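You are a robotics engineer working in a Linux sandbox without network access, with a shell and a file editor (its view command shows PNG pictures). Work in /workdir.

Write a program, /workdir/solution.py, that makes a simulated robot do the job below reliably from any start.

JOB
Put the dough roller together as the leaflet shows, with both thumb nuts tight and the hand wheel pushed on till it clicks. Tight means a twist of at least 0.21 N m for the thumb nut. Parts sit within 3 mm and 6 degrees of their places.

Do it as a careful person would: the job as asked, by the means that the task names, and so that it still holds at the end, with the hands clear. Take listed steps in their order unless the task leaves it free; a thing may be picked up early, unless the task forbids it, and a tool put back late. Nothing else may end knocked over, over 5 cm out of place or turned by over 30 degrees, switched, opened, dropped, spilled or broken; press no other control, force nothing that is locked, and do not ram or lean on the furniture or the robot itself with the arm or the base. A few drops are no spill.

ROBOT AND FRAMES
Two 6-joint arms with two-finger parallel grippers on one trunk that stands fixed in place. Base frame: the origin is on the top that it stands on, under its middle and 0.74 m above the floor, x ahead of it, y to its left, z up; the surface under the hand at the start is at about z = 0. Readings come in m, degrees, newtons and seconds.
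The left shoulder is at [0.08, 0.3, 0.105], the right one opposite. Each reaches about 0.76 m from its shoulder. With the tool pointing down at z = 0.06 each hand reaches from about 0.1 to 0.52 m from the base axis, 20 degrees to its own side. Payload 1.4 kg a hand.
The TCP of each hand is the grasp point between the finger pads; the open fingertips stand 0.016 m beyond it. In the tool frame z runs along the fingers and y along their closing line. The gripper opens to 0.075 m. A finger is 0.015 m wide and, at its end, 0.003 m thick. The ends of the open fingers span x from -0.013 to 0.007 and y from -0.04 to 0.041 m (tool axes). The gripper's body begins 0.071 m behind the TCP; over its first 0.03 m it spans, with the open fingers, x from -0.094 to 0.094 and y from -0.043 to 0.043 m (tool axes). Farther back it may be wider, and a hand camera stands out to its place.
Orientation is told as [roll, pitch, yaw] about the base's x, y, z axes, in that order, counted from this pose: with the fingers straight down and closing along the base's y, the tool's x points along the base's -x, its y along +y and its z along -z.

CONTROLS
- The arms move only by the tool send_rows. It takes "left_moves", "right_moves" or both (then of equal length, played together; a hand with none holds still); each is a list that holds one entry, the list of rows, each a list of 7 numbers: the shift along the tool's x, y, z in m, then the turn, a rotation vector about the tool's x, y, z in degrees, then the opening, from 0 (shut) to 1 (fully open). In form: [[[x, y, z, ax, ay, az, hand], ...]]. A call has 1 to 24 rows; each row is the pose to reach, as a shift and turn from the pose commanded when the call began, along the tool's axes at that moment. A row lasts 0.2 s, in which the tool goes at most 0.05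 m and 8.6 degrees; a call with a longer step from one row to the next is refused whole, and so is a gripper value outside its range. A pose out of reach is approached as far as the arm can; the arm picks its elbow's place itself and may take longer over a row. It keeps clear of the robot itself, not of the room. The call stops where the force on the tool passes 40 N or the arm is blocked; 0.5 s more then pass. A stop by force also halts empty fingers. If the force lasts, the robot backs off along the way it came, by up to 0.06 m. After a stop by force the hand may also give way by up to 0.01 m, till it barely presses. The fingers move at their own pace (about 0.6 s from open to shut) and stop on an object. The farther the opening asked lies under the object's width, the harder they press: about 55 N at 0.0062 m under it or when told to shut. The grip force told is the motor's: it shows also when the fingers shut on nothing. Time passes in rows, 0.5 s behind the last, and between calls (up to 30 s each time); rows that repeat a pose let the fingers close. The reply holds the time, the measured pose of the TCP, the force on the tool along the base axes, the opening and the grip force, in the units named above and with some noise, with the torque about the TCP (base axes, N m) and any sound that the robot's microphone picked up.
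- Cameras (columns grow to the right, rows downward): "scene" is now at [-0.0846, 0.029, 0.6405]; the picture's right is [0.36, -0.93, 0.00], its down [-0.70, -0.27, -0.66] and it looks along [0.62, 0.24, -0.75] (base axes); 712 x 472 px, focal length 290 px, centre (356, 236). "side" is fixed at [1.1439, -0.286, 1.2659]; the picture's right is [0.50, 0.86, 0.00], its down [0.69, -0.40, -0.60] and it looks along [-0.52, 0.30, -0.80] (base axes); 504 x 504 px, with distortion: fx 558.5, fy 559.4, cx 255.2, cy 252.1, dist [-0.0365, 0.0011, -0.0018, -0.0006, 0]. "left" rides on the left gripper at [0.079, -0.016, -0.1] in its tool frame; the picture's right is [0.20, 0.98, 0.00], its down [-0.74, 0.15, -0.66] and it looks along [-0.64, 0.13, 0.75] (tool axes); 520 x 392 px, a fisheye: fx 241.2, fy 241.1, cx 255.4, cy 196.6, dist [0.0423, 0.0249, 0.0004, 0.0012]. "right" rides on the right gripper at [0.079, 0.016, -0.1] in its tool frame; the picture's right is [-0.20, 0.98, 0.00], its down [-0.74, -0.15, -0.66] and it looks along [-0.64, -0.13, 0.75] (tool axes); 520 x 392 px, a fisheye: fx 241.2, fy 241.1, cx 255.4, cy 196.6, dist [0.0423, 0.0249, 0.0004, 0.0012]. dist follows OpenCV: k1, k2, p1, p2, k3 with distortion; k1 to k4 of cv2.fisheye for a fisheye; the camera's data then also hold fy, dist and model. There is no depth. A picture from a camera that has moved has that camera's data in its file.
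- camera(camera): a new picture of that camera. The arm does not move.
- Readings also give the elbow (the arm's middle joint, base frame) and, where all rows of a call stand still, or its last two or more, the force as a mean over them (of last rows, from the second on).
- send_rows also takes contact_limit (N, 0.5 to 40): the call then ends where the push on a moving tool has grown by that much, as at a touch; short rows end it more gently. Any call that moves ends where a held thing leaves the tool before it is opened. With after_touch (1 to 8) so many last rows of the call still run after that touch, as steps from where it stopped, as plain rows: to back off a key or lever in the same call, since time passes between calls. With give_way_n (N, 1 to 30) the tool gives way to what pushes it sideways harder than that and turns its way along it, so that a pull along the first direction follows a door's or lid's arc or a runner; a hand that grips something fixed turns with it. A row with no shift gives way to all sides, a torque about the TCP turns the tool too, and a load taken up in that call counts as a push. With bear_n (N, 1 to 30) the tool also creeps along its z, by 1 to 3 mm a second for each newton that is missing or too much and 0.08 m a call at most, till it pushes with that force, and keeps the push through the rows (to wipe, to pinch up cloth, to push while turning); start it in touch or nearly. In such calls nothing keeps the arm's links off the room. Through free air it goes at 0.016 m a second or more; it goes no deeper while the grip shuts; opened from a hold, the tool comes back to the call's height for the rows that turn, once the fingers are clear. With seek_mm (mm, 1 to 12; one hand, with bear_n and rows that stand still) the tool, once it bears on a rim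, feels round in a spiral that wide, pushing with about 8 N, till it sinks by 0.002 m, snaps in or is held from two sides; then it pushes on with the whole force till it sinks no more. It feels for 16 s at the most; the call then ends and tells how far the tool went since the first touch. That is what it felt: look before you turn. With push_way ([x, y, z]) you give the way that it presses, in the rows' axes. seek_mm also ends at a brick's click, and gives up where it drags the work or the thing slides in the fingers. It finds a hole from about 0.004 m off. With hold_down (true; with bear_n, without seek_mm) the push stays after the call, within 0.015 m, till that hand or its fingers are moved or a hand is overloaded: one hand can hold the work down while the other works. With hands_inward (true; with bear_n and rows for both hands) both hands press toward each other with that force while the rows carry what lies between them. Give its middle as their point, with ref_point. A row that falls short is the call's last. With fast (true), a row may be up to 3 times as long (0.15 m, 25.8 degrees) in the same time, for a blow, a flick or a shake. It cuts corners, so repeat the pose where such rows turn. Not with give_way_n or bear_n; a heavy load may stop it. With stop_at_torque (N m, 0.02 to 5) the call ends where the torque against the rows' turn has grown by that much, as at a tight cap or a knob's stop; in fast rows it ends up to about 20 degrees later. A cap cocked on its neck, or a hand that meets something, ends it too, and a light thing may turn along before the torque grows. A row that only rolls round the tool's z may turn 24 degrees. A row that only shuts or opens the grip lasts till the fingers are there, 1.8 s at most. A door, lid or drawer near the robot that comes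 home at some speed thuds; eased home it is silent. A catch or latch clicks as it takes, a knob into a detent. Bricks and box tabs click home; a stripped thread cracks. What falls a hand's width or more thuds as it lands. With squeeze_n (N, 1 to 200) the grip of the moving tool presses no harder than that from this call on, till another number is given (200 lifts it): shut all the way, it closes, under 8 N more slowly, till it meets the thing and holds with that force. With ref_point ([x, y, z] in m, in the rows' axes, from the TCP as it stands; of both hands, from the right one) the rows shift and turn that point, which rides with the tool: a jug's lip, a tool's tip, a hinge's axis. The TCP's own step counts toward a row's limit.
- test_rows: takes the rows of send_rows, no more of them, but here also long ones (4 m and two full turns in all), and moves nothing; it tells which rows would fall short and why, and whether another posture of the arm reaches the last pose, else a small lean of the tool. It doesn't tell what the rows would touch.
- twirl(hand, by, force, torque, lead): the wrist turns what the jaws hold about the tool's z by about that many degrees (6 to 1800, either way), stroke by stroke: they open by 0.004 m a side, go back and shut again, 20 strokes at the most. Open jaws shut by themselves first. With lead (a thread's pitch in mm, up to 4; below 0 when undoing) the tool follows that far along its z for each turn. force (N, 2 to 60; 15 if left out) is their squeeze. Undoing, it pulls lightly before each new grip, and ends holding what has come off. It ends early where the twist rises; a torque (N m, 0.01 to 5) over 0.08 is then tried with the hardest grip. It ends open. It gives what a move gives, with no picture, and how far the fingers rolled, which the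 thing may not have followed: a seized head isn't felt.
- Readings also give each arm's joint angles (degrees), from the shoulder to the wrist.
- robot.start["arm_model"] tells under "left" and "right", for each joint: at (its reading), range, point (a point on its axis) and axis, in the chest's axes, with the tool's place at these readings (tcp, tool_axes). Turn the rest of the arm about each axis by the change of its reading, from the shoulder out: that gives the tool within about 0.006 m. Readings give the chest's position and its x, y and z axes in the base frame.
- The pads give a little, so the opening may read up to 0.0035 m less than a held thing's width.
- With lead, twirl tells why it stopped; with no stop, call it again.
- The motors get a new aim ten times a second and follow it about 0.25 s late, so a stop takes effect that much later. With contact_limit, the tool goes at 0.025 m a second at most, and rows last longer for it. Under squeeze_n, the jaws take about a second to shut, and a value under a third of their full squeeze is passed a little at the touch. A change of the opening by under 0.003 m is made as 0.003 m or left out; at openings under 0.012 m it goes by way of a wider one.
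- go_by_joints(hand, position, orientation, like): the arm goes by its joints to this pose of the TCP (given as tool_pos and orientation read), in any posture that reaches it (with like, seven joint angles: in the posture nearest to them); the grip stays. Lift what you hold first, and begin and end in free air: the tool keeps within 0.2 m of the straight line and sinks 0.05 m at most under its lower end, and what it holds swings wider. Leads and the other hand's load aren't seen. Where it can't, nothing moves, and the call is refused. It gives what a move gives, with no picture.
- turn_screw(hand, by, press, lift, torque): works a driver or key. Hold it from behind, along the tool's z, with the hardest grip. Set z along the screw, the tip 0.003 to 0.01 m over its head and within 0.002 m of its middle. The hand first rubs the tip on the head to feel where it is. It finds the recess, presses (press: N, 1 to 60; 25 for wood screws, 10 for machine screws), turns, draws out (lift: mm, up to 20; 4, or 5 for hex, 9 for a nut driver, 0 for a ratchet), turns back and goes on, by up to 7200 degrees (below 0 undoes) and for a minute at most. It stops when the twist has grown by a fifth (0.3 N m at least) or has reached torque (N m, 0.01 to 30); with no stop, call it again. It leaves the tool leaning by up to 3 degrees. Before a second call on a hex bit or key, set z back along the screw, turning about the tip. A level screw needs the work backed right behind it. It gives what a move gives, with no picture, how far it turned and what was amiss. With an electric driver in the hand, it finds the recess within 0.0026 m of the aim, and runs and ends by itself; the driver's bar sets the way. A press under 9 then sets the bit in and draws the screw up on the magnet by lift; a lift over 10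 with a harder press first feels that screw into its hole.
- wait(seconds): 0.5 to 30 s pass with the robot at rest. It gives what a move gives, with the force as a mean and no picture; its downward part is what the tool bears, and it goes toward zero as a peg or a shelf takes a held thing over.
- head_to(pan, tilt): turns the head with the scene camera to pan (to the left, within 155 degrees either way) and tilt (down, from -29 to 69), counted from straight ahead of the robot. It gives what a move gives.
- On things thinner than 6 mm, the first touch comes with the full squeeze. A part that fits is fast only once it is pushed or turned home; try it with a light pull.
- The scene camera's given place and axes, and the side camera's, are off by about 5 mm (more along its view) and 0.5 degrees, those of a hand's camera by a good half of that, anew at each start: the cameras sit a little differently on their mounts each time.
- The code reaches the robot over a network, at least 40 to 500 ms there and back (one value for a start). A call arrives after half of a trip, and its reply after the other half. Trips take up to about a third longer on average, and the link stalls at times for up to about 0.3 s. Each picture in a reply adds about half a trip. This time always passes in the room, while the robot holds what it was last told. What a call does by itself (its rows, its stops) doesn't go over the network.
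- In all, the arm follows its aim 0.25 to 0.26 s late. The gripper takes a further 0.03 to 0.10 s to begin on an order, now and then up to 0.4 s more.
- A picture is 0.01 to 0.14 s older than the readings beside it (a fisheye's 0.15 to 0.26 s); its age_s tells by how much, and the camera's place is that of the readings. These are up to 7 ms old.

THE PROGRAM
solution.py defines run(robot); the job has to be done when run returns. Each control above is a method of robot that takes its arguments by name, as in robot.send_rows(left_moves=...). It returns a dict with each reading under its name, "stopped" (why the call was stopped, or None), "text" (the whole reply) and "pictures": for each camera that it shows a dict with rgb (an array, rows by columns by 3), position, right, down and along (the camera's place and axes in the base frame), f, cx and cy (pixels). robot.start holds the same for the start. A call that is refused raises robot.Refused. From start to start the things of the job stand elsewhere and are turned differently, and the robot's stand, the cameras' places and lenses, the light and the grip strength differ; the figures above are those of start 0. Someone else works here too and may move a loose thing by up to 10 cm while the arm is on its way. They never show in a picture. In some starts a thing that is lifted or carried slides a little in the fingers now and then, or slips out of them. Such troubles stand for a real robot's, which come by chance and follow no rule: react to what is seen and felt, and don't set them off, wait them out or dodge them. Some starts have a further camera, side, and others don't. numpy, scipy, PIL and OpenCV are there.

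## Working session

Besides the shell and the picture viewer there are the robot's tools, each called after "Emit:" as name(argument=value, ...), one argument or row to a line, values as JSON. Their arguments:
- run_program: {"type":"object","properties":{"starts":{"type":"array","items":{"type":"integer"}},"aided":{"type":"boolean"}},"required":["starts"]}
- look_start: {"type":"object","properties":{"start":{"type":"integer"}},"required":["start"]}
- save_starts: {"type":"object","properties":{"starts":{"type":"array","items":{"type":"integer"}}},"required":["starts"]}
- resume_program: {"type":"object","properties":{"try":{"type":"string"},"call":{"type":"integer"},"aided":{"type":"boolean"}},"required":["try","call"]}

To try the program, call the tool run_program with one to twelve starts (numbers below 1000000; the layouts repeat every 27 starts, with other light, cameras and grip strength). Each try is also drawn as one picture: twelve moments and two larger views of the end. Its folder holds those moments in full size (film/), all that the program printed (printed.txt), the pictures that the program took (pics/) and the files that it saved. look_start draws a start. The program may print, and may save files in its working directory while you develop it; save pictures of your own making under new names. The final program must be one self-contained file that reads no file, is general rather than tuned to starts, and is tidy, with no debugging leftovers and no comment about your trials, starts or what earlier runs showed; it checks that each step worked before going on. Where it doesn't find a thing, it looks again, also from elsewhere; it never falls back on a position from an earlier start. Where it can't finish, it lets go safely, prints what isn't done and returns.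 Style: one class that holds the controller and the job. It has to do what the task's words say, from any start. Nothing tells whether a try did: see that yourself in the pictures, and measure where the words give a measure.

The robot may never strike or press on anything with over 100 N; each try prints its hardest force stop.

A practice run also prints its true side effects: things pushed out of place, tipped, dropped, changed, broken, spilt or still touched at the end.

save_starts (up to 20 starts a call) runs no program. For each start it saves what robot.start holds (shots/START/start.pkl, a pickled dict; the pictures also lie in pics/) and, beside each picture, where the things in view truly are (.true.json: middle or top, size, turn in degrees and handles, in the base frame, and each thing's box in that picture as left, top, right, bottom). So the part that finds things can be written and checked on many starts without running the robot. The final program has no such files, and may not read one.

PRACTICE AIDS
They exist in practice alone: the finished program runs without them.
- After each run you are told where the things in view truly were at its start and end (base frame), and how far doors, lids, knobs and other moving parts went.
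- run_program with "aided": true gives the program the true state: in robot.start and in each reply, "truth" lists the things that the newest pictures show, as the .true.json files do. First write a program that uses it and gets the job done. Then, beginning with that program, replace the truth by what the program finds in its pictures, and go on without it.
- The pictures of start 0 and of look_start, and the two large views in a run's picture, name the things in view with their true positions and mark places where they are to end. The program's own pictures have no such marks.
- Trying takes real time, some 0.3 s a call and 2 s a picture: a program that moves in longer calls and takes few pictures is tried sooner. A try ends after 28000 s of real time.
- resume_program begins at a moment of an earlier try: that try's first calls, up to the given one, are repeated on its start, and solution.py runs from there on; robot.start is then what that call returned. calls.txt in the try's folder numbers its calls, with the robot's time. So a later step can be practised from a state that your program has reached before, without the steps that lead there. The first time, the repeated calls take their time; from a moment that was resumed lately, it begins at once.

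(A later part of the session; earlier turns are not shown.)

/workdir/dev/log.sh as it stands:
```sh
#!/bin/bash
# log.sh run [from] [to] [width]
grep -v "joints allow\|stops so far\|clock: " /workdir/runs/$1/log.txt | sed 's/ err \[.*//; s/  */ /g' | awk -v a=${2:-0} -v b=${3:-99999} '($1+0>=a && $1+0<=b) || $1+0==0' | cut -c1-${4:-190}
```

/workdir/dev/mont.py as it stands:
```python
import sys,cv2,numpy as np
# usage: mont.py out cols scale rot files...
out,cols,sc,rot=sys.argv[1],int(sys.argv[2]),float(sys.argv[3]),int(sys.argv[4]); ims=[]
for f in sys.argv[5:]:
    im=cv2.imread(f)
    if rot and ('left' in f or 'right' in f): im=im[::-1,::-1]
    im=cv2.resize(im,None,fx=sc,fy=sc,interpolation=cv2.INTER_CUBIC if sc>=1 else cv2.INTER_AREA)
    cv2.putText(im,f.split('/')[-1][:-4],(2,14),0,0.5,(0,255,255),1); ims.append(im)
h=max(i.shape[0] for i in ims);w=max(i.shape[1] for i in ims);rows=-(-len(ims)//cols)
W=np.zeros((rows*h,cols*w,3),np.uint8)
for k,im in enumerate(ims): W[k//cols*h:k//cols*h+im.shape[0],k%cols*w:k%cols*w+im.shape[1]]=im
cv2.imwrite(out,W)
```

Emit:
run_program(
  starts=[108,109,110,111,112,113,117,119,120,122,131,133],
)

```text
start 108: the program ran to its end; ended at 1739 s after 867 calls; force stops 1, the hardest at 46 N; side effects: none; picture: runs/038_start108/film.png
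truly, at the start (base frame, m): 
truly, at the end (base frame, m): bronze bush middle [0.385, 0.376, 0.06], turned 94.0 degrees; bronze bush middle [0.385, 0.376, 0.127], turned -86.0 degrees; gap block middle [0.4, 0.146, 0.094], turned 94.0 degrees; bronze bush middle [0.4, 0.145, 0.06], turned -86.0 degrees; bronze bush middle [0.4, 0.146, 0.127], turned -87.0 degrees; gap block middle [0.385, 0.376, 0.094], turned 94.0 degrees; long roller middle [0.393, 0.256, 0.069], turned 3.0 degrees; short roller middle [0.393, 0.267, 0.116], turned 4.0 degrees; top bridge middle [0.393, 0.26, 0.149], turned -87.0 degrees; feed board middle [0.46, 0.264, 0.084], turned 94.0 degrees; feed board middle [0.324, 0.255, 0.084], turned -86.0 degrees; thumb nut middle [0.428, 0.147, 0.155], turned -2.0 degrees; thumb nut middle [0.413, 0.377, 0.155], turned 172.0 degrees; hand wheel middle [0.402, 0.103, 0.069], turned 3.0 degrees; roller rest middle [0.23, 0.507, 0.011], turned -82.0 degrees
 272 STOPPED send_rows stopped in row 5 (left hand): the held thing left the tool; the commanded pose is now the measured one
 274 LOST bridge w 0.0 at [149.84  89.08  76.51]
 275 HUNT bridge [169.49 133.38  50.61]
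 480 tighten -0.06
 522 tighten -0.04999999999999999
 546 tighten 0.55
 735 tighten 0.56
 774 STOPPED send_rows stopped in row 7 (left hand): the force on the tool passed its limit at 46 N (the readings are from after the stop); the commanded pose is now the measured one
 841 PUSH wheel [   0. -156.   70.]
 861 TEXT send_rows heard: snap

start 109: the program ran to its end; ended at 2041 s after 865 calls; force stops 0; side effects: none; picture: runs/038_start109/film.png
truly, at the start (base frame, m): 
truly, at the end (base frame, m): bronze bush middle [0.391, 0.067, 0.06], turned 88.0 degrees; bronze bush middle [0.397, 0.299, 0.127], turned -91.0 degrees; gap block middle [0.391, 0.067, 0.094], turned 88.0 degrees; bronze bush middle [0.397, 0.299, 0.06], turned -91.0 degrees; bronze bush middle [0.391, 0.068, 0.127], turned -92.0 degrees; gap block middle [0.397, 0.299, 0.094], turned 89.0 degrees; long roller middle [0.394, 0.179, 0.069], turned -1.0 degrees; short roller middle [0.394, 0.19, 0.116], turned -1.0 degrees; top bridge middle [0.395, 0.183, 0.149], turned 89.0 degrees; feed board middle [0.463, 0.182, 0.084], turned -91.0 degrees; feed board middle [0.326, 0.185, 0.084], turned 89.0 degrees; thumb nut middle [0.424, 0.297, 0.155], turned 24.0 degrees; thumb nut middle [0.42, 0.067, 0.155], turned 99.0 degrees; hand wheel middle [0.39, 0.025, 0.069], turned -1.0 degrees; roller rest middle [0.302, 0.448, 0.011], turned -71.0 degrees
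  46 HUNT bearing [ 414.38 -298.64    0.02]
  62 STOPPED send_rows stopped in row 6 (right hand): the held thing left the tool; the commanded pose is now the measured one
  64 LOST bearing w 0.0 at [ 425.67 -293.69   69.45]
  65 HUNT bearing [ 427.14 -294.08   45.76]
  69 HUNT bearing [ 444.56 -298.34   -2.58]
 535 STOPPED send_rows stopped in row 12 (left hand): the held thing left the tool; the commanded pose is now the measured one
 545 tighten 0.64
 697 tighten 0.51
 754 HUNT plate [144.76 144.8    0.  ]
 786 HUNT plate [112.29 166.58   0.  ]
 842 PUSH wheel [   0. -156.   70.]
 859 TEXT send_rows heard: snap

start 110: the program ran to its end; ended at 1805 s after 800 calls; force stops 0; side effects: none; picture: runs/038_start110/film.png
truly, at the start (base frame, m): 
truly, at the end (base frame, m): bronze bush middle [0.352, 0.134, 0.06], turned 101.0 degrees; bronze bush middle [0.31, 0.361, 0.127], turned -79.0 degrees; gap block middle [0.31, 0.361, 0.094], turned 101.0 degrees; bronze bush middle [0.31, 0.361, 0.06], turned 101.0 degrees; bronze bush middle [0.353, 0.134, 0.127], turned -80.0 degrees; gap block middle [0.353, 0.134, 0.094], turned 100.0 degrees; long roller middle [0.332, 0.244, 0.069], turned 11.0 degrees; short roller middle [0.33, 0.254, 0.116], turned 11.0 degrees; top bridge middle [0.332, 0.248, 0.149], turned -79.0 degrees; feed board middle [0.399, 0.26, 0.084], turned -79.0 degrees; feed board middle [0.264, 0.235, 0.084], turned -79.0 degrees; thumb nut middle [0.338, 0.366, 0.155], turned -58.0 degrees; thumb nut middle [0.38, 0.14, 0.155], turned -90.0 degrees; hand wheel middle [0.36, 0.093, 0.069], turned 11.0 degrees; roller rest middle [0.135, 0.503, 0.011], turned -89.0 degrees
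  64 HUNT block [178.06 170.35   0.  ]
 495 tighten 0.5
 652 tighten 0.54
 754 PUSH wheel [  -1.46 -161.22   69.27]
 774 PUSH wheel [   0. -156.   70.]
 794 TEXT send_rows heard: snap

start 111: the program ran to its end; ended at 663 s after 269 calls; force stops 0; side effects: none; picture: runs/038_start111/film.png
truly, at the start (base frame, m): 
truly, at the end (base frame, m): 
  50 HUNT bearing [ 530.77 -215.89   -0.72]
 231 STOPPED send_rows stopped in row 5 (left hand): the held thing left the tool; the commanded pose is now the measured one
 233 LOST cap w 0.0 at [456.68  -3.39 166.42]
 234 HUNT cap [464.69  -7.02 143.31]
Stopped: the cap can't be reached. Not done: cap, bridge, nut, nut, plate, plate, wheel.

start 112: the program ran to its end; ended at 1594 s after 751 calls; force stops 0; side effects: none; picture: runs/038_start112/film.png
truly, at the start (base frame, m): 
truly, at the end (base frame, m): bronze bush middle [0.411, 0.076, 0.06], turned 95.0 degrees; bronze bush middle [0.411, 0.076, 0.127], turned -86.0 degrees; gap block middle [0.411, 0.076, 0.094], turned 95.0 degrees; bronze bush middle [0.392, 0.306, 0.06], turned -85.0 degrees; bronze bush middle [0.392, 0.306, 0.127], turned -85.0 degrees; gap block middle [0.393, 0.306, 0.094], turned 95.0 degrees; long roller middle [0.402, 0.187, 0.069], turned 5.0 degrees; short roller middle [0.401, 0.197, 0.116], turned 5.0 degrees; top bridge middle [0.402, 0.191, 0.149], turned 95.0 degrees; feed board middle [0.47, 0.196, 0.084], turned -85.0 degrees; feed board middle [0.334, 0.186, 0.084], turned 95.0 degrees; thumb nut middle [0.421, 0.308, 0.155], turned -61.0 degrees; thumb nut middle [0.439, 0.078, 0.155], turned 61.0 degrees; hand wheel middle [0.415, 0.034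, 0.069], turned 5.0 degrees; roller rest middle [0.361, 0.447, 0.011], turned -84.0 degrees
 445 STOPPED send_rows stopped in row 24 (left hand): the held thing left the tool; the commanded pose is now the measured one
 463 tighten 0.61
 643 tighten 0.54
 727 PUSH wheel [   0. -156.   70.]
 745 TEXT send_rows heard: snap

start 113: the program ran to its end; ended at 432 s after 257 calls; force stops 0; side effects: dr low bush1 is still touched; picture: runs/038_start113/film.png
truly, at the start (base frame, m): 
truly, at the end (base frame, m): 
 181 STOPPED send_rows stopped in row 20 (right hand): the arm was blocked; the commanded pose is now the measured one
 204 STOPPED send_rows stopped in row 13 (right hand): the arm was blocked; the commanded pose is now the measured one
Stopped: the bearing couldn't be put down. Not done: bearing, drive roller, block, block, upper roller, cap, cap, bridge, nut, nut, plate, plate, wheel.
 243 STOPPED send_rows stopped in row 24 (right hand): the arm was blocked; the commanded pose is now the measured one

start 117: the program ran to its end; ended at 1908 s after 876 calls; force stops 0; side effects: none; picture: runs/038_start117/film.png
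truly, at the start (base frame, m): 
truly, at the end (base frame, m): bronze bush middle [0.419, 0.06, 0.06], turned 95.0 degrees; bronze bush middle [0.4, 0.29, 0.127], turned -85.0 degrees; gap block middle [0.419, 0.06, 0.094], turned -85.0 degrees; bronze bush middle [0.4, 0.29, 0.06], turned -85.0 degrees; bronze bush middle [0.419, 0.061, 0.127], turned -86.0 degrees; gap block middle [0.401, 0.29, 0.094], turned 95.0 degrees; long roller middle [0.41, 0.171, 0.069], turned 5.0 degrees; short roller middle [0.409, 0.182, 0.116], turned 5.0 degrees; top bridge middle [0.41, 0.175, 0.149], turned -85.0 degrees; feed board middle [0.478, 0.181, 0.084], turned -85.0 degrees; feed board middle [0.341, 0.169, 0.084], turned 95.0 degrees; thumb nut middle [0.428, 0.292, 0.155], turned 74.0 degrees; thumb nut middle [0.447, 0.063, 0.155], turned -64.0 degrees; hand wheel middle [0.423, 0.018, 0.069], turned 5.0 degrees; roller rest middle [0.299, 0.464, 0.011], turned -67.0 degrees
 210 HUNT cap [ 260.18 -138.12    0.05]
 517 tighten 0.57
 699 tighten -0.06
 723 STOPPED send_rows stopped in row 18 (left hand): the held thing left the tool; the commanded pose is now the measured one
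 743 tighten 0.49
 852 PUSH wheel [   0. -156.   70.]
 870 TEXT send_rows heard: snap

start 119: the program ran to its end; ended at 2060 s after 877 calls; force stops 0; side effects: none; picture: runs/038_start119/film.png
truly, at the start (base frame, m): 
truly, at the end (base frame, m): bronze bush middle [0.384, 0.14, 0.06], turned 101.0 degrees; bronze bush middle [0.339, 0.366, 0.127], turned 101.0 degrees; gap block middle [0.34, 0.366, 0.094], turned -79.0 degrees; bronze bush middle [0.339, 0.366, 0.06], turned 101.0 degrees; bronze bush middle [0.384, 0.14, 0.127], turned -79.0 degrees; gap block middle [0.384, 0.14, 0.094], turned -79.0 degrees; long roller middle [0.362, 0.249, 0.069], turned 11.0 degrees; short roller middle [0.361, 0.26, 0.116], turned 11.0 degrees; top bridge middle [0.362, 0.253, 0.149], turned 101.0 degrees; feed board middle [0.429, 0.266, 0.084], turned -79.0 degrees; feed board middle [0.295, 0.239, 0.084], turned 101.0 degrees; thumb nut middle [0.367, 0.371, 0.155], turned -86.0 degrees; thumb nut middle [0.412, 0.146, 0.155], turned 54.0 degrees; hand wheel middle [0.392, 0.098, 0.069], turned 11.0 degrees; roller rest middle [0.244, 0.487, 0.011], turned -76.0 degrees; dough roller leaflet middle [0.538, 0.502, 0.133], turned -74.0 degrees
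 132 HUNT block [ 460.66 -267.5     0.  ]
 143 HUNT block [194.36  78.47   0.74]
 521 tighten 0.54
 732 tighten 0.52
 742 STOPPED send_rows stopped in row 7 (left hand): the held thing left the tool; the commanded pose is now the measured one
 744 LOST plate w 0.0 at [407.44  41.09  63.9 ]
 745 HUNT plate [407.41  41.    43.77]
 795 STOPPED send_rows stopped in row 5 (left hand): the held thing left the tool; the commanded pose is now the measured one
 797 LOST plate w 0.0 at [166.14  85.41  69.23]
 798 HUNT plate [166.3   86.76  49.15]
 855 PUSH wheel [   0. -156.   70.]
 871 TEXT send_rows heard: snap

start 120: the program ran to its end; ended at 1764 s after 807 calls; force stops 0; side effects: none; picture: runs/038_start120/film.png
truly, at the start (base frame, m): 
truly, at the end (base frame, m): bronze bush middle [0.372, 0.345, 0.06], turned -81.0 degrees; bronze bush middle [0.409, 0.117, 0.127], turned -81.0 degrees; gap block middle [0.409, 0.117, 0.094], turned 99.0 degrees; bronze bush middle [0.409, 0.117, 0.06], turned 99.0 degrees; bronze bush middle [0.372, 0.345, 0.127], turned 99.0 degrees; gap block middle [0.372, 0.345, 0.094], turned -81.0 degrees; long roller middle [0.391, 0.227, 0.069], turned 9.0 degrees; short roller middle [0.39, 0.237, 0.116], turned 9.0 degrees; top bridge middle [0.391, 0.231, 0.149], turned 99.0 degrees; feed board middle [0.458, 0.241, 0.084], turned -81.0 degrees; feed board middle [0.323, 0.219, 0.084], turned -81.0 degrees; thumb nut middle [0.4, 0.349, 0.155], turned -40.0 degrees; thumb nut middle [0.437, 0.122, 0.155], turned -30.0 degrees; hand wheel middle [0.415, 0.075, 0.069], turned 9.0 degrees; roller rest middle [0.26, 0.505, 0.011], turned -73.0 degrees
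 296 HUNT bridge [253.53 723.72   0.  ]
 502 tighten 0.51
 684 tighten 0.49
 784 PUSH wheel [   0. -156.   70.]
 801 TEXT send_rows heard: snap

start 122: the program ran to its end; ended at 1552 s after 741 calls; force stops 0; side effects: none; picture: runs/038_start122/film.png
truly, at the start (base frame, m): 
truly, at the end (base frame, m): bronze bush middle [0.363, 0.143, 0.06], turned 97.0 degrees; bronze bush middle [0.363, 0.142, 0.127], turned -83.0 degrees; gap block middle [0.363, 0.143, 0.094], turned -83.0 degrees; bronze bush middle [0.334, 0.372, 0.06], turned -83.0 degrees; bronze bush middle [0.334, 0.372, 0.127], turned -83.0 degrees; gap block middle [0.334, 0.372, 0.094], turned 97.0 degrees; long roller middle [0.349, 0.253, 0.069], turned 7.0 degrees; short roller middle [0.348, 0.263, 0.116], turned 7.0 degrees; top bridge middle [0.348, 0.257, 0.149], turned -83.0 degrees; feed board middle [0.416, 0.265, 0.084], turned 98.0 degrees; feed board middle [0.28, 0.248, 0.084], turned 97.0 degrees; thumb nut middle [0.391, 0.146, 0.155], turned -24.0 degrees; thumb nut middle [0.362, 0.374, 0.155], turned 174.0 degrees; hand wheel middle [0.367, 0.1, 0.069], turned 7.0 degrees; roller rest middle [0.168, 0.492, 0.011], turned -77.0 degrees
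 231 HUNT cap [313.85 -51.06   0.31]
 428 STOPPED send_rows stopped in row 18 (left hand): the held thing left the tool; the commanded pose is now the measured one
 445 tighten 0.49
 611 STOPPED send_rows stopped in row 21 (left hand): the held thing left the tool; the commanded pose is now the measured one
 636 tighten 0.45999999999999996
 714 PUSH wheel [   0. -156.   70.]
 735 TEXT send_rows heard: snap

start 131: the program ran to its end; ended at 1788 s after 771 calls; force stops 0; side effects: none; picture: runs/038_start131/film.png
truly, at the start (base frame, m): 
truly, at the end (base frame, m): bronze bush middle [0.397, 0.093, 0.06], turned 86.0 degrees; bronze bush middle [0.415, 0.323, 0.127], turned -94.0 degrees; gap block middle [0.415, 0.323, 0.094], turned -94.0 degrees; bronze bush middle [0.414, 0.323, 0.06], turned 86.0 degrees; bronze bush middle [0.397, 0.093, 0.127], turned -94.0 degrees; gap block middle [0.397, 0.093, 0.094], turned 85.0 degrees; long roller middle [0.405, 0.204, 0.069], turned -4.0 degrees; short roller middle [0.407, 0.214, 0.116], turned -5.0 degrees; top bridge middle [0.405, 0.207, 0.149], turned 86.0 degrees; feed board middle [0.473, 0.202, 0.084], turned 86.0 degrees; feed board middle [0.338, 0.213, 0.084], turned -94.0 degrees; thumb nut middle [0.442, 0.32, 0.155], turned -6.0 degrees; thumb nut middle [0.425, 0.091, 0.155], turned -121.0 degrees; hand wheel middle [0.393, 0.05, 0.069], turned -4.0 degrees; roller rest middle [0.378, 0.476, 0.011], turned -91.0 degrees
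 441 tighten 0.64
 628 tighten 0.52
 746 PUSH wheel [   0. -156.   70.]
 765 TEXT send_rows heard: snap

start 133: the program ran to its end; ended at 1824 s after 859 calls; force stops 0; side effects: none; picture: runs/038_start133/film.png
truly, at the start (base frame, m): 
truly, at the end (base frame, m): bronze bush middle [0.408, 0.233, 0.06], turned 83.0 degrees; bronze bush middle [0.38, 0.004, 0.127], turned -97.0 degrees; gap block middle [0.408, 0.233, 0.094], turned -97.0 degrees; bronze bush middle [0.38, 0.005, 0.06], turned 83.0 degrees; bronze bush middle [0.408, 0.233, 0.127], turned 83.0 degrees; gap block middle [0.38, 0.004, 0.094], turned -97.0 degrees; long roller middle [0.393, 0.114, 0.069], turned -7.0 degrees; short roller middle [0.395, 0.125, 0.116], turned -7.0 degrees; top bridge middle [0.394, 0.118, 0.149], turned -97.0 degrees; feed board middle [0.462, 0.11, 0.084], turned 83.0 degrees; feed board middle [0.326, 0.127, 0.084], turned -97.0 degrees; thumb nut middle [0.408, 0.001, 0.155], turned 74.0 degrees; thumb nut middle [0.436, 0.229, 0.155], turned -10.0 degrees; hand wheel middle [0.375, -0.038, 0.069], turned -7.0 degrees; roller rest middle [0.374, 0.397, 0.011], turned -116.0 degrees
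  30 STOPPED send_rows stopped in row 7 (right hand): the held thing left the tool; the commanded pose is now the measured one
  32 LOST bearing w 0.0 at [199.47  61.47  43.47]
  33 HUNT bearing [200.19  62.51  21.09]
  43 HUNT bearing [202.82  59.84   1.6 ]
  49 HUNT bearing [125.14   3.39   4.32]
 475 STOPPED send_rows stopped in row 14 (left hand): the held thing left the tool; the commanded pose is now the measured one
 496 tighten 0.52
 691 tighten -0.03
 732 tighten 0.56
 839 PUSH wheel [   0. -156.   70.]
 853 TEXT send_rows heard: snap
```

```bash
cd /workdir; dev/log.sh 038_start113 1 260 200 | grep -v "sight left built" | head -120
```

```text
 0 sight left frame q 0.77 n 1109 [-0.07 -0.7 -0.09 -0.05 -0.03 0.01]
 1 route left 1 to [ -1. -15. 95. 82. 0. 0.]
 2 sight right frame q 0.35 n 9 None
 3 route right 1 to [ 1. -15. 95. 82. 0. 0.]
 4 search ['bearing', 'drive roller']
 4 route left 1 to [100. 20. 62. 80. 0. 0.]
 5 route right 1 to [-130. 20. 62. 80. 0. 0.]
 6 route left 1 to [145. 45. 25. 80. 0. 0.]
 9 tins [array([ 671., -200.])]
 9 known wheel(420,-78) plate(177,-70) plate(527,147) block(547,-32) block(404,-219) beari(189,88) cap(325,-69) cap(324,9) beari(532,-153) nut(382,61) nut(280,-192)
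 11 tins [array([ 671., -200.])]
 11 known wheel(420,-78) plate(177,-70) plate(527,147) block(547,-32) block(404,-219) beari(189,88) cap(325,-69) cap(324,9) beari(532,-153) nut(382,61) nut(280,-192) bridg(160,770)
 11 route left 2 to [-80. 45. 25. 80. 0. 0.]
 16 tins [array([ 671., -200.])]
 16 known wheel(420,-78) plate(177,-70) plate(527,147) block(547,-32) block(404,-219) beari(189,88) cap(325,-69) cap(324,9) beari(532,-153) nut(382,61) nut(280,-192) bridg(160,770) drive(180,503) uppe
 16 missing {}
 16 ===== bearing [ 0. 116. 50.] clock 49.3 real 97
 16 look_at bearing [189.94 88.76 0. ]
 16 route left 1 to [100. 20. 62. 80. 0. 0.]
 18 route right 2 to [ 59. 12. 105. 39. 0. 89.]
 21 sight right bearing q 0.89 n 141 [-1.59 1.8 -0.3 0.08 -0.21 -0.14]
 21 confirm True bearing True [188.35 90.55 -0.3 ] up [-0. 0. 1.]
 21 look_at bearing [ 532.04 -153.82 0. ]
 21 route right 2 to [ 8. 22. 91. 41. -2. 97.]
 23 sight right bearing q 0.84 n 152 [-0.75 -2.03 -0.38 -3.17 0.12 2.61]
 23 confirm True bearing True [ 531.29 -155.86 -0.38] up [ 0.01 -0.05 1. ]
 23 chose merit -0.7 reach 0.0 in 3.1 s
 23 pick left bearing at [188.35 90.55 -0.3 ] yaw -73 merit -0.69 z [ 0.26 0. -0.97] up [-0. 0. 1.] stop None
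 23 route right 1 to [-100. 20. 62. 80. 0. 0.]
 25 route left 2 to [-58. -9. 126. 51. -5. 19.]
 28 sight left bearing q 0.81 n 153 [ 4.59 -1.91 0.16 1.33 1.34 -0.84]
 28 confirm True bearing True [192.94 88.65 -0.15] up [-0.03 -0.01 1. ]
 29 trim False [ 1.21 -1.99 0.84 -0.57 -0.07 -0.23] -> [ 1.21 -1.99 0.84 -0.57 -0.07 -0.23]
 30 trim False [ 1.13 -1.84 1.59 -0.29 0. 0.07] -> [ 1.13 -1.84 1.59 -0.29 0. 0.07]
 32 picked True F [ 0. -2. -2.] w 25.2
 32 put_in
 32 route left 2 to [15. -7. 97. 78. -2. 8.]
 34 held q 0.79 n 141 [-1.17 0.51 0.69 -0.47 -1.86 0.72]
 34 sight left frame q 0.79 n 1236 [-0.01 -0.05 0.03 -0. 0. -0. ]
 36 held q 0.80 n 143 [ 0.49 -0.21 -0.54 0.12 0.25 -0.06]
 36 sight left frame q 0.80 n 1233 [ 0. 0. -0. -0. 0. 0.]
 38 trim True [ 1.52 2.34 0.59 0.36 -0.43 0.26] -> [-0.09 -0.3 0.4 -0.27 -0.11 0.11]
 39 held q 0.84 n 151 [ 0.25 -0.04 -0.16 0.17 0.48 -0.2 ]
 39 sight left frame q 0.80 n 1219 [-0. 0. -0. -0. 0. 0.]
 39 trim False [-0.03 0.13 0.26 0.07 -0.49 -0.02] -> [-0.03 0.13 0.26 0.07 -0.49 -0.02]
 39 let_down from [-0.88 -0.35 93.83 0.28 -0.95 0.02]
 41 held q 0.83 n 126 [-0.53 0.18 0.13 -0.44 -2.61 -0.1 ]
 41 sight left frame q 0.80 n 1246 [-0. 0. -0. -0. 0. -0.]
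 43 held q 0.69 n 45 [ 0.73 -0.47 -0.88 0.96 0.52 0.16]
 43 sight left frame q 0.82 n 1078 [ 0. 0. 0. 0. 0. -0.]
 43 let_down True at [ 0.06 0.21 21.48 -0.66 0.14 -0.35] F [-1. -0. -0.] w 25.2
 43 let_go
 47 put True
 48 sight left frame q 0.78 n 1241 [ 0. -0. 0. 0. -0. 0.]
 48 inspect bearing q [0.97 0.97 0.66 0.62 0.51 0.51 0.47 0.25 0.32 0.24 0.32 0.26 0.31 0.31 0.25 0.29] n 85 [ 0.16 0.19 0.92 0.73 -0.18 0.68]
 48 check True
 48 ===== bearing [ 0. -116. 50.] clock 129.4 real 266
 48 chose merit -2.6 reach -0.8 in 0.5 s
 48 pick right bearing at [ 531.29 -155.86 -0.38] yaw -9 merit -2.56 z [ 0.64 0. -0.77] up [ 0.01 -0.05 1. ] stop None
 48 route left 2 to [100. 20. 62. 80. 0. 0.]
 49 route right 1 to [ 24. 26. 91. 27. -23. 24.]
 52 sight right bearing q 0.85 n 184 [ 0.81 -1.63 -0.01 1.82 -0.24 -0.48]
 52 confirm True bearing True [ 532.1 -157.49 -0.39] up [ 0.01 -0.02 1. ]
 54 trim True [ 2.8 -1.15 -2.82 -0.22 0.29 -0.42] -> [ 1.5 0.5 -1.27 0.33 0.41 -0.07]
 55 trim False [-1.4 -0.49 -1.08 -0.02 0.15 -0.12] -> [-1.4 -0.49 -1.08 -0.02 0.15 -0.12]
 57 picked True F [-2. -1. -4.] w 25.2
 57 put_in
 57 route right 3 to [ 64. 51. 19. 80. -30. 44.]
 59 held q 0.88 n 180 [ 0.01 -0.05 -0.52 -0.7 0.33 0.41]
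 59 sight right built q 0.86 n 910 [-0.02 0. 0.01 0. -0. 0. ]
 61 held q 0.90 n 191 [ 0.21 -0.2 -0.17 0.76 0.09 0.19]
 61 sight right built q 0.89 n 888 [-0. 0.01 -0. -0. -0. 0. ]
 63 held q 0.85 n 181 [ 0.02 -0.08 -0.02 0.05 0.21 0.32]
 63 sight right built q 0.85 n 895 [-0. 0.01 -0.01 -0. -0. 0. ]
 65 held q 0.90 n 191 [ 0.19 0.04 -0.21 0.16 -0.12 -0.16]
 65 sight right built q 0.85 n 959 [ 0.01 -0.01 0. 0. 0. -0. ]
 66 let_down from [ 2.52 3.33 108.6 -0.22 0.23 -0.4 ]
 69 held q 0.90 n 182 [-0.05 0.02 0.03 0.09 -0.36 -0.35]
 69 sight right built q 0.89 n 985 [ 0. 0. 0. -0. 0. 0.]
 69 wiggle from [ 2.92 3.92 88.61 -2.9 0.74 -0.09] F [-4. -8. -3.] w 25.2
 70 REACH ['right hand out of reach, approached as far as the arm can: row 3 (row 3: joint 3, 4 at its end (1 is at the shoulder); short by 0.007 m and 2.0 degrees)']
 73 held q 0.90 n 191 [-0.25 -0.03 0.14 -0.18 -0.24 0.08]
 73 sight right built q 0.86 n 917 [ 0. -0.01 0. 0. 0. -0. ]
 73 let_down False at [ 4.17 6.02 110.6 -0.02 -0.83 0.78] F [0. 4. 3.] w 25.2
 74 REACH ['right hand out of reach, approached as far as the arm can: row 3 (row 3: joint 3 at its end (1 is at the shoulder); short by 0.005 m and 0.0 degrees)']
 77 held q 0.85 n 173 [ 0.2 0.15 -0.24 -0.44 0.21 -0.05]
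 77 sight right built q 0.85 n 868 [ 0. 0. -0. -0. -0. -0.]
 78 REACH ['right hand out of reach, approached as far as the arm can: row 4 (row 4: joint 3 at its end (1 is at the shoulder); short by 0.006 m and 0.0 degrees)']
 81 held q 0.85 n 181 [-0.32 -0.3 0.34 0.52 -0.14 0.4 ]
 81 sight right built q 0.82 n 646 [-0. 0.01 -0. -0. -0. 0. ]
 82 REACH ['right hand out of reach, approached as far as the arm can: row 4 (row 4: joint 3 at its end (1 is at the shoulder); short by 0.01 m and 1.0 degrees)']
 85 held q 0.85 n 181 [ 0.02 -0.06 0.04 0.18 -0.03 -0.19]
 85 sight right built q 0.85 n 555 [ 0. -0. 0. 0. 0. -0.]
 86 REACH ['right hand out of reach, approached as far as the arm can: row 3 (row 3: joint 3 at its end (1 is at the shoulder); short by 0.009 m and 1.0 degrees)']
 89 held q 0.86 n 174 [ 0.06 0.21 -0.16 -0.48 -0.17 -0.1 ]
 89 sight right built q 0.64 n 321 [ 0.03 -0.01 0.01 -0. -0. 0. ]
 90 REACH ['right hand out of reach, approached as far as the arm can: row 4 (row 4: joint 3 at its end (1 is at the shoulder); short by 0.01 m and 1.0 degrees)']
 92 let_down from [ 13.1 24.5 167.17 11.04 -6.23 0.66]
 94 held q 0.90 n 191 [ 0.13 0.07 -0.11 0.19 0.13 -0.02]
 94 sight right built q 0.82 n 942 [ 0. -0.01 -0. 0. 0. -0. ]
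 94 wiggle from [16.98 36.13 76.75 1.83 -1.78 0.83] F [-2. -5. -7.] w 25.2
 95 REACH ['right hand out of reach, approached as far as the arm can: row 2 (row 2: joint 3 at its end (1 is at the shoulder); short by 0.008 m and 0.0 degrees)']
 98 held q 0.87 n 184 [ 0.15 -0.05 -0.21 0.17 0.29 0.09]
 98 sight right built q 0.64 n 902 [ 0.03 0.06 0.02 0. -0. 0. ]
 98 let_down False at [18.09 38.95 83.51 3.05 -2.03 0.63] F [1. 4. 3.] w 25.2
 99 REACH ['right hand out of reach, approached as far as the arm can: row 3 (row 3: joint 3 at its end (1 is at the shoulder); short by 0.007 m and 0.0 degrees)']
 102 held q 0.89 n 189 [-0.05 -0.03 0.04 -0.09 -0.03 0.1 ]
 102 sight right built q 0.71 n 932 [ 0.02 0.05 0.02 0. -0. 0. ]
 103 REACH ['right hand out of reach, approached as far as the arm can: row 2 (row 2: joint 3 at its end (1 is at the shoulder); short by 0.012 m and 1.0 degrees)']
 105 trim True [-17.44 -41.17 5.23 -3.55 2.11 -0.72] -> [-14.76 -35.39 -0.42 -2.98 2.1 -0.67]
 106 held q 0.86 n 175 [ 0.02 0.17 -0.04 -0.53 -0.01 -0.08]
 106 sight right built q 0.66 n 809 [-0.02 -0.01 -0.09 -0. 0. -0. ]
 107 REACH ['right hand out of reach, approached as far as the arm can: row 6 (row 6: joint 3 at its end (1 is at the shoulder); short by 0.027 m and 3.0 degrees)']
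 109 trim True [-17.04 -37.22 -5.69 -4.21 2.5 -0.94] -> [ -9.83 -23.12 3.7 -0.16 0.54 -0.98]
 110 held q 0.91 n 194 [-0.27 -0.03 0.43 0.24 -0.29 -0.07]
 110 sight right built q 0.86 n 917 [ 0. 0.01 -0.01 -0. 0. -0. ]
 113 trim True [-10.65 -23.59 2.02 -0.4 0.99 -0.87] -> [-1.84 -3.79 -3.34 2.71 0.37 0.5 ]
 114 held q 0.91 n 194 [ 0.05 -0.11 -0.07 0.22 -0.2 0.02]
 114 sight right built q 0.71 n 917 [ 0.02 0.11 -0.1 0. -0. 0. ]
 116 REACH ['right hand out of reach, approached as far as the arm can: row 4 (row 4: joint 4 at its end (1 is at the shoulder); short by 0.007 m and 2.0 degrees)']
```

```bash
cd /workdir; dev/log.sh 038_start111 215 270 220
```

```text
 0 sight left frame q 0.82 n 1233 [ 0.11 0.04 -0.1 0. -0. -0.01]
 217 sight right cap q 0.96 n 170 [-2.82 -4.49 0.05 2.11 0.72 -1.37]
 217 confirm True cap True [ 238.34 -117. 0.05] up [0. 0.04 1. ]
 217 look_at cap [ 364.51 -134.55 0. ]
 217 route right 2 to [13. 16. 98. 48. 20. 47.]
 219 sight right cap q 0.90 n 136 [-3.58 -0.08 -0.3 -0.5 0.86 -1.8 ]
 219 confirm True cap True [ 360.93 -134.64 -0.3 ] up [-0.01 -0.01 1. ]
 219 chose merit -3.3 reach 0.0 in 3.0 s
 219 pick left cap at [ 360.93 -134.64 -0.3 ] yaw -26 merit -3.28 z [ 0.42 0. -0.91] up [-0.01 -0.01 1. ] stop None
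 219 route right 2 to [-100. 20. 62. 80. 0. 0.]
 221 route left 2 to [-56. 50. 46. 64. 12. -29.]
 224 sight left cap q 0.83 n 164 [ 7.01 1. 0.36 -0.56 -1.31 1.64]
 224 confirm True cap True [ 367.94 -133.63 0.06] up [ 0.01 -0.01 1. ]
 225 trim False [ 2.31 0.45 7.35 -0.74 -0.36 -0.04] -> [ 2.31 0.45 7.35 -0.74 -0.36 -0.04]
 228 trim True [ 2.68 0.01 3.34 -0.29 -0.22 0.33] -> [ 1.67 -0.06 3.21 -0.5 0.4 -0.21]
 230 picked True F [ 0. -1. -1.] w 25.1
 230 put_in
 230 route left 2 to [ 3. 0. 91. 66. 2. -3.]
 231 STOPPED send_rows stopped in row 5 (left hand): the held thing left the tool; the commanded pose is now the measured one
 233 LOST cap w 0.0 at [456.68 -3.39 166.42]
 234 HUNT cap [464.69 -7.02 143.31]
 234 route left 1 to [-29. 40. 40. 64. -15. -77.]
 236 sight left built q 0.72 n 795 [-0. 0.01 0. -0. -0. -0. ]
 236 known wheel(489,-128) plate(391,-34) plate(438,-311) nut(253,-206) nut(233,24) bridg(325,693) cap(238,-117) beari(467,-94)
 236 chose merit -3.3 reach 0.0 in 0.0 s
 236 pick left cap at [ 238.34 -117. 0.05] yaw 21 merit -3.31 z [ 0.26 0. -0.97] up [0. 0.04 1. ] stop None
 236 route left 1 to [-67. 45. 52. 86. 16. -89.]
 238 sight left cap q 0.86 n 160 [ 8.34 6.7 0.22 -0.58 -0.61 2.39]
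 238 confirm True cap True [ 246.68 -110.3 0.27] up [0.01 0.03 1. ]
 239 trim False [ 0.54 -0.71 1.85 -0.08 0. 0.09] -> [ 0.54 -0.71 1.85 -0.08 0. 0.09]
 242 trim True [ 0.98 1.13 -2.01 0.44 0.01 0.03] -> [-0.38 0.82 -3.03 0.45 0.24 0.15]
 244 picked True F [-1. 4. -3.] w 24.9
 244 put_in
 244 route left 3 to [ 4. 11. 75. 80. 1. -3.]
 247 held q 0.85 n 166 [ 1.59 0.27 -1.06 0.99 0.1 0.64]
 247 sight left built q 0.82 n 981 [-0. -0. -0. -0. 0. -0.]
 249 held q 0.85 n 165 [ 0.23 -0.26 -0.46 0.7 -0.18 0.09]
 249 sight left built q 0.81 n 924 [ 0. -0. 0. 0. 0. -0.]
 250 trim True [-0.38 -0.16 -3.46 0.74 0.75 0.22] -> [ 0.38 0.02 1.06 0.92 -0.44 -0.09]
 251 held q 0.76 n 148 [ 0.62 -0.03 -0.61 -0.04 0.45 -0.31]
 251 sight left built q 0.79 n 882 [ 0. -0. 0. -0. 0. 0.]
 253 trim True [ 1.26 0.08 0.94 0.99 -0.84 -0.3 ] -> [ 0.76 0.07 1. 0.96 -0.64 -0.3 ]
 254 held q 0.81 n 157 [-0.35 0.1 0.19 -0.18 -0.34 -0.02]
 254 sight left built q 0.81 n 1016 [-0. 0. -0. -0. -0. 0.]
 254 trim False [ 0.34 -0.01 0.92 0.78 -0.34 -0.38] -> [ 0.34 -0.01 0.92 0.78 -0.34 -0.38]
 254 let_down from [-1.02 -0.03 25.87 -0.72 -0.74 0.38]
 256 held q 0.79 n 132 [ 0.29 0.04 -0.49 -0.25 -0.17 -0.27]
 256 sight left built q 0.81 n 1072 [-0. -0. 0. 0. 0. -0.]
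 256 let_down True at [-0.59 0.04 9.32 -0.7 2.47 0.71] F [-2. 0. -3.] w 24.9
 256 let_go
 260 put True
 261 sight left built q 0.80 n 990 [-0. -0. -0. -0. -0. 0.]
 261 inspect cap q [0.81 0.83 0.5 0.52 0.52] n 128 [-0.31 0.42 0.3 0.33 0.02 0.05]
 261 check True
 261 ===== cap [ 0. -116. 117.3] clock 629.4 real 1330
 261 look_at cap [ 473.8 -112.86 21.51]
 261 route left 1 to [100. 20. 62. 80. 0. 0.]
 262 route right 2 to [ 38. 24. 86. 44. -1. -81.]
 265 sight right built q 0.70 n 361 [ 0.16 0.07 0.05 0.01 -0.01 -0. ]
 265 sight right cap q 0.93 n 45 [ 10.41 -21.32 -9.68 19.01 7.77 3.97]
 265 confirm True cap True [ 484.21 -134.18 11.83] up [-0.08 0.99 0.08]
 265 chose merit -inf reach -inf in 3.2 s
 265 shove [ 484.21 -134.18]
 265 pulled False
 265 route right 2 to [-100. 20. 62. 80. 0. 0.]
 267 route left 1 to [ 75. -15. 95. 82. 0. 0.]
 268 route right 1 to [-75. -15. 95. 82. 0. 0.]
 269 END fitted 7 clock 663.1 real 1387
```

```bash
cd /workdir; dev/log.sh 038_start113 116 260 230 | grep -v "sight right built\|held q" | sed 's/right hand out of reach, approached as far as the arm can//; s/(1 is at the shoulder)//' | head -90; python3 dev/mont.py tmp/m.png 2 0.9 0 runs/038_start111/o0236.jpg runs/038_start111/o0265.jpg
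```

```text
 0 sight left frame q 0.77 n 1109 [-0.07 -0.7 -0.09 -0.05 -0.03 0.01]
 116 REACH [': row 4 (row 4: joint 4 at its end ; short by 0.007 m and 2.0 degrees)']
 118 trim True [-3.53 -5.86 -8.72 1.69 0.95 0.71] -> [ -1.94 -3.63 -13.01 0.68 0.76 2.01]
 118 let_down from [ 3.33 3.63 107.15 -0.06 -1.07 -2. ]
 120 wiggle from [ 4.18 6.62 88.27 -1.48 -0.81 -1.98] F [-4. -7. -2.] w 25.2
 121 REACH [': row 3 (row 3: joint 3 at its end ; short by 0.007 m and 1.0 degrees)']
 124 let_down False at [ 3.82 5.39 88.78 -2.01 -0.23 -0.94] F [1. 6. 2.] w 25.2
 125 REACH [': row 4 (row 4: joint 3, 4 at its end ; short by 0.005 m and 1.0 degrees)']
 131 trim True [-5.2 -3.99 5.45 3.25 -0.08 0.18] -> [ -1.27 -0.27 -14.3 0.98 0.63 1.14]
 133 REACH [': row 2 (row 2: joint 3, 4 at its end ; short by 0.004 m and 1.0 degrees)']
 137 REACH [': row 2 (row 2: joint 3, 4 at its end ; short by 0.011 m and 3.0 degrees)']
 141 REACH [': row 3 (row 3: joint 3, 4 at its end ; short by 0.006 m and 0.0 degrees)']
 143 let_down from [ 3.38 2.39 104.69 -0.93 -0.15 -0.23]
 145 wiggle from [ 1.82 1.37 86.74 -3.58 1.18 -0.22] F [-1. 0. 2.] w 25.2
 149 let_down False at [ 2.98 3.99 88.63 -1.95 0.73 -0.67] F [2. 7. 4.] w 25.2
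 154 REACH [': row 5 (row 5: joint 3, 4 at its end ; short by 0.004 m and 1.0 degrees)']
 156 trim True [-2.67 -5.78 5.32 2.61 -1.12 0.61] -> [ -5.21 -6.53 -14.28 -0.04 0.21 1.05]
 158 REACH [': row 5 (row 5: joint 3, 4 at its end ; short by 0.01 m and 2.0 degrees)']
 160 trim True [ -3.01 -5.33 -10.09 0.56 0.25 0.88] -> [-4.08 -4.37 -6.8 1.79 0.16 -0.08]
 162 REACH [': row 5 (row 5: joint 3, 4 at its end ; short by 0.008 m and 1.0 degrees)']
 164 trim True [ -5.04 -7.2 -10.58 0.82 0.51 -0.07] -> [-3.33 -4.4 -2.75 2.73 -0.25 -0.46]
 168 REACH [': row 5 (row 5: joint 3, 4 at its end ; short by 0.011 m and 2.0 degrees)']
 170 trim True [-3.19 -4.02 -2.36 2.74 -0.26 -0.3 ] -> [ -5.01 -7.51 -17.62 -0.09 1.53 0.36]
 170 let_down from [ 5.15 5.54 111.74 0.73 -1.84 -0.35]
 172 wiggle from [ 8.55 6.03 88.26 -1.33 -1.15 -0.9 ] F [-2. -5. -2.] w 25.2
 173 REACH [': row 2 (row 2: joint 3 at its end ; short by 0.005 m and 1.0 degrees)']
 176 let_down False at [ 9.08 5.62 88.28 -2.08 -1.21 -0.48] F [0. 2. 2.] w 25.2
 177 REACH [': row 3 (row 3: joint 3 at its end ; short by 0.004 m and 1.0 degrees)']
 180 put_down
 180 route right 2 to [ 22. 26. 94. 23. -20. 22.]
 181 STOPPED send_rows stopped in row 20 (right hand): the arm was blocked; the commanded pose is now the measured one
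 183 TRAVEL FAILED [ 21.88 25.57 94.05 23.1 -19.86 22.2 ] [ 30.13 44.03 24.19 73.61 -22.94 30.16]
 183 route right 1 to [ 32. 42. 66. 61. 39. -81.]
 184 REACH [': row 3 (row 3: joint 3 at its end ; short by 0.011 m and 5.0 degrees)']
 187 route right 1 to [ 32. 42. 66. 61. 39. -81.]
 188 REACH [': row 4 (row 4: joint 3 at its end ; short by 0.015 m and 8.0 degrees)']
 191 route right 1 to [ 32. 42. 66. 61. 39. -81.]
 192 REACH [': row 4 (row 4: joint 3 at its end ; short by 0.015 m and 8.0 degrees)']
 195 TRAVEL FAILED [ 31.61 41.55 65.6 61.49 38.94 -80.7 ] [30.61 46.99 22.92 71.7 -3.6 -5.77]
 195 route right 1 to [40. 23. 99. 16. 3. -7.]
 196 REACH [': row 2 (row 2: joint 3 at its end ; short by 0.011 m and 1.0 degrees)']
 199 route right 1 to [40. 23. 99. 16. 3. -7.]
 200 REACH [': row 2 (row 2: joint 3 at its end ; short by 0.011 m and 1.0 degrees)']
 203 route right 1 to [40. 23. 99. 16. 3. -7.]
 204 STOPPED send_rows stopped in row 13 (right hand): the arm was blocked; the commanded pose is now the measured one
 206 TRAVEL FAILED [40.21 22.81 98.72 16.46 3.31 -6.53] [34.77 48.32 23.73 63.44 -0.21 -6.75]
 206 put_down
 206 route right 2 to [ 22. 26. 94. 23. -20. 22.]
 207 REACH [': row 2 (row 2: joint 3 at its end ; short by 0.012 m and 3.0 degrees)']
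 210 route right 2 to [ 22. 26. 94. 23. -20. 22.]
 211 REACH [': row 2 (row 2: joint 3 at its end ; short by 0.011 m and 3.0 degrees)']
 214 route right 2 to [ 22. 26. 94. 23. -20. 22.]
 215 REACH [': row 2 (row 2: joint 3 at its end ; short by 0.011 m and 3.0 degrees)']
 218 TRAVEL FAILED [ 21.88 25.57 94.05 23.1 -19.86 22.2 ] [32.2 45.64 23.03 57.27 -3.05 -2.01]
 218 route right 2 to [ 41. 39. 71. 48. -34. 56.]
 219 REACH [': row 3 (row 3: joint 3 at its end ; short by 0.02 m and 7.0 degrees)']
 222 route right 2 to [ 41. 39. 71. 48. -34. 56.]
 223 REACH [': row 2 (row 2: joint 3 at its end ; short by 0.011 m and 4.0 degrees)']
 226 route right 2 to [ 41. 39. 71. 48. -34. 56.]
 227 REACH [': row 3 (row 3: joint 3 at its end ; short by 0.027 m and 7.0 degrees)']
 230 TRAVEL FAILED [ 41.46 38.62 71.26 48.03 -33.58 55.52] [ 35.06 43.52 23.41 54.76 -12.3 15.05]
 230 route right 1 to [ 40. 30. 87. 28. -23. 30.]
 231 REACH [': row 2 (row 2: joint 3 at its end ; short by 0.012 m and 1.0 degrees)']
 234 route right 1 to [ 40. 30. 87. 28. -23. 30.]
 235 REACH [': row 2 (row 2: joint 3 at its end ; short by 0.026 m and 2.0 degrees)']
 238 route right 1 to [ 40. 30. 87. 28. -23. 30.]
 239 REACH [': row 2 (row 2: joint 3 at its end ; short by 0.014 m and 1.0 degrees)']
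 242 TRAVEL FAILED [ 39.52 29.78 87.05 28.47 -23.04 30.13] [ 36.09 46.89 17. 55.88 -15.28 17.63]
 242 route right 1 to [-75. -15. 95. 82. 0. 0.]
 243 STOPPED send_rows stopped in row 24 (right hand): the arm was blocked; the commanded pose is now the measured one
 245 TRAVEL FAILED [-75. -15. 95. 82. 0. 0.] [-64.83 33.42 25.03 75.58 -1.64 2.06]
 245 route right 1 to [-100. 20. 62. 80. 0. 0.]
 246 REACH [': row 2 (row 2: joint 3, 4 at its end ; short by 0.046 m and 6.0 degrees)']
 249 route right 1 to [-100. 20. 62. 80. 0. 0.]
 250 REACH [': row 2 (row 2: joint 3, 4 at its end ; short by 0.035 m and 5.0 degrees)']
 253 route right 1 to [-100. 20. 62. 80. 0. 0.]
 254 REACH [': row 1 (row 1: joint 3, 4 at its end ; short by 0.004 m and 1.0 degrees)']
 257 TRAVEL FAILED [ 75. -15. 95. 82. 0. 0.] [100.99 19.64 61.8 80.05 0.41 0.56]
 257 END fitted 1 clock 432.3 real 1065
```

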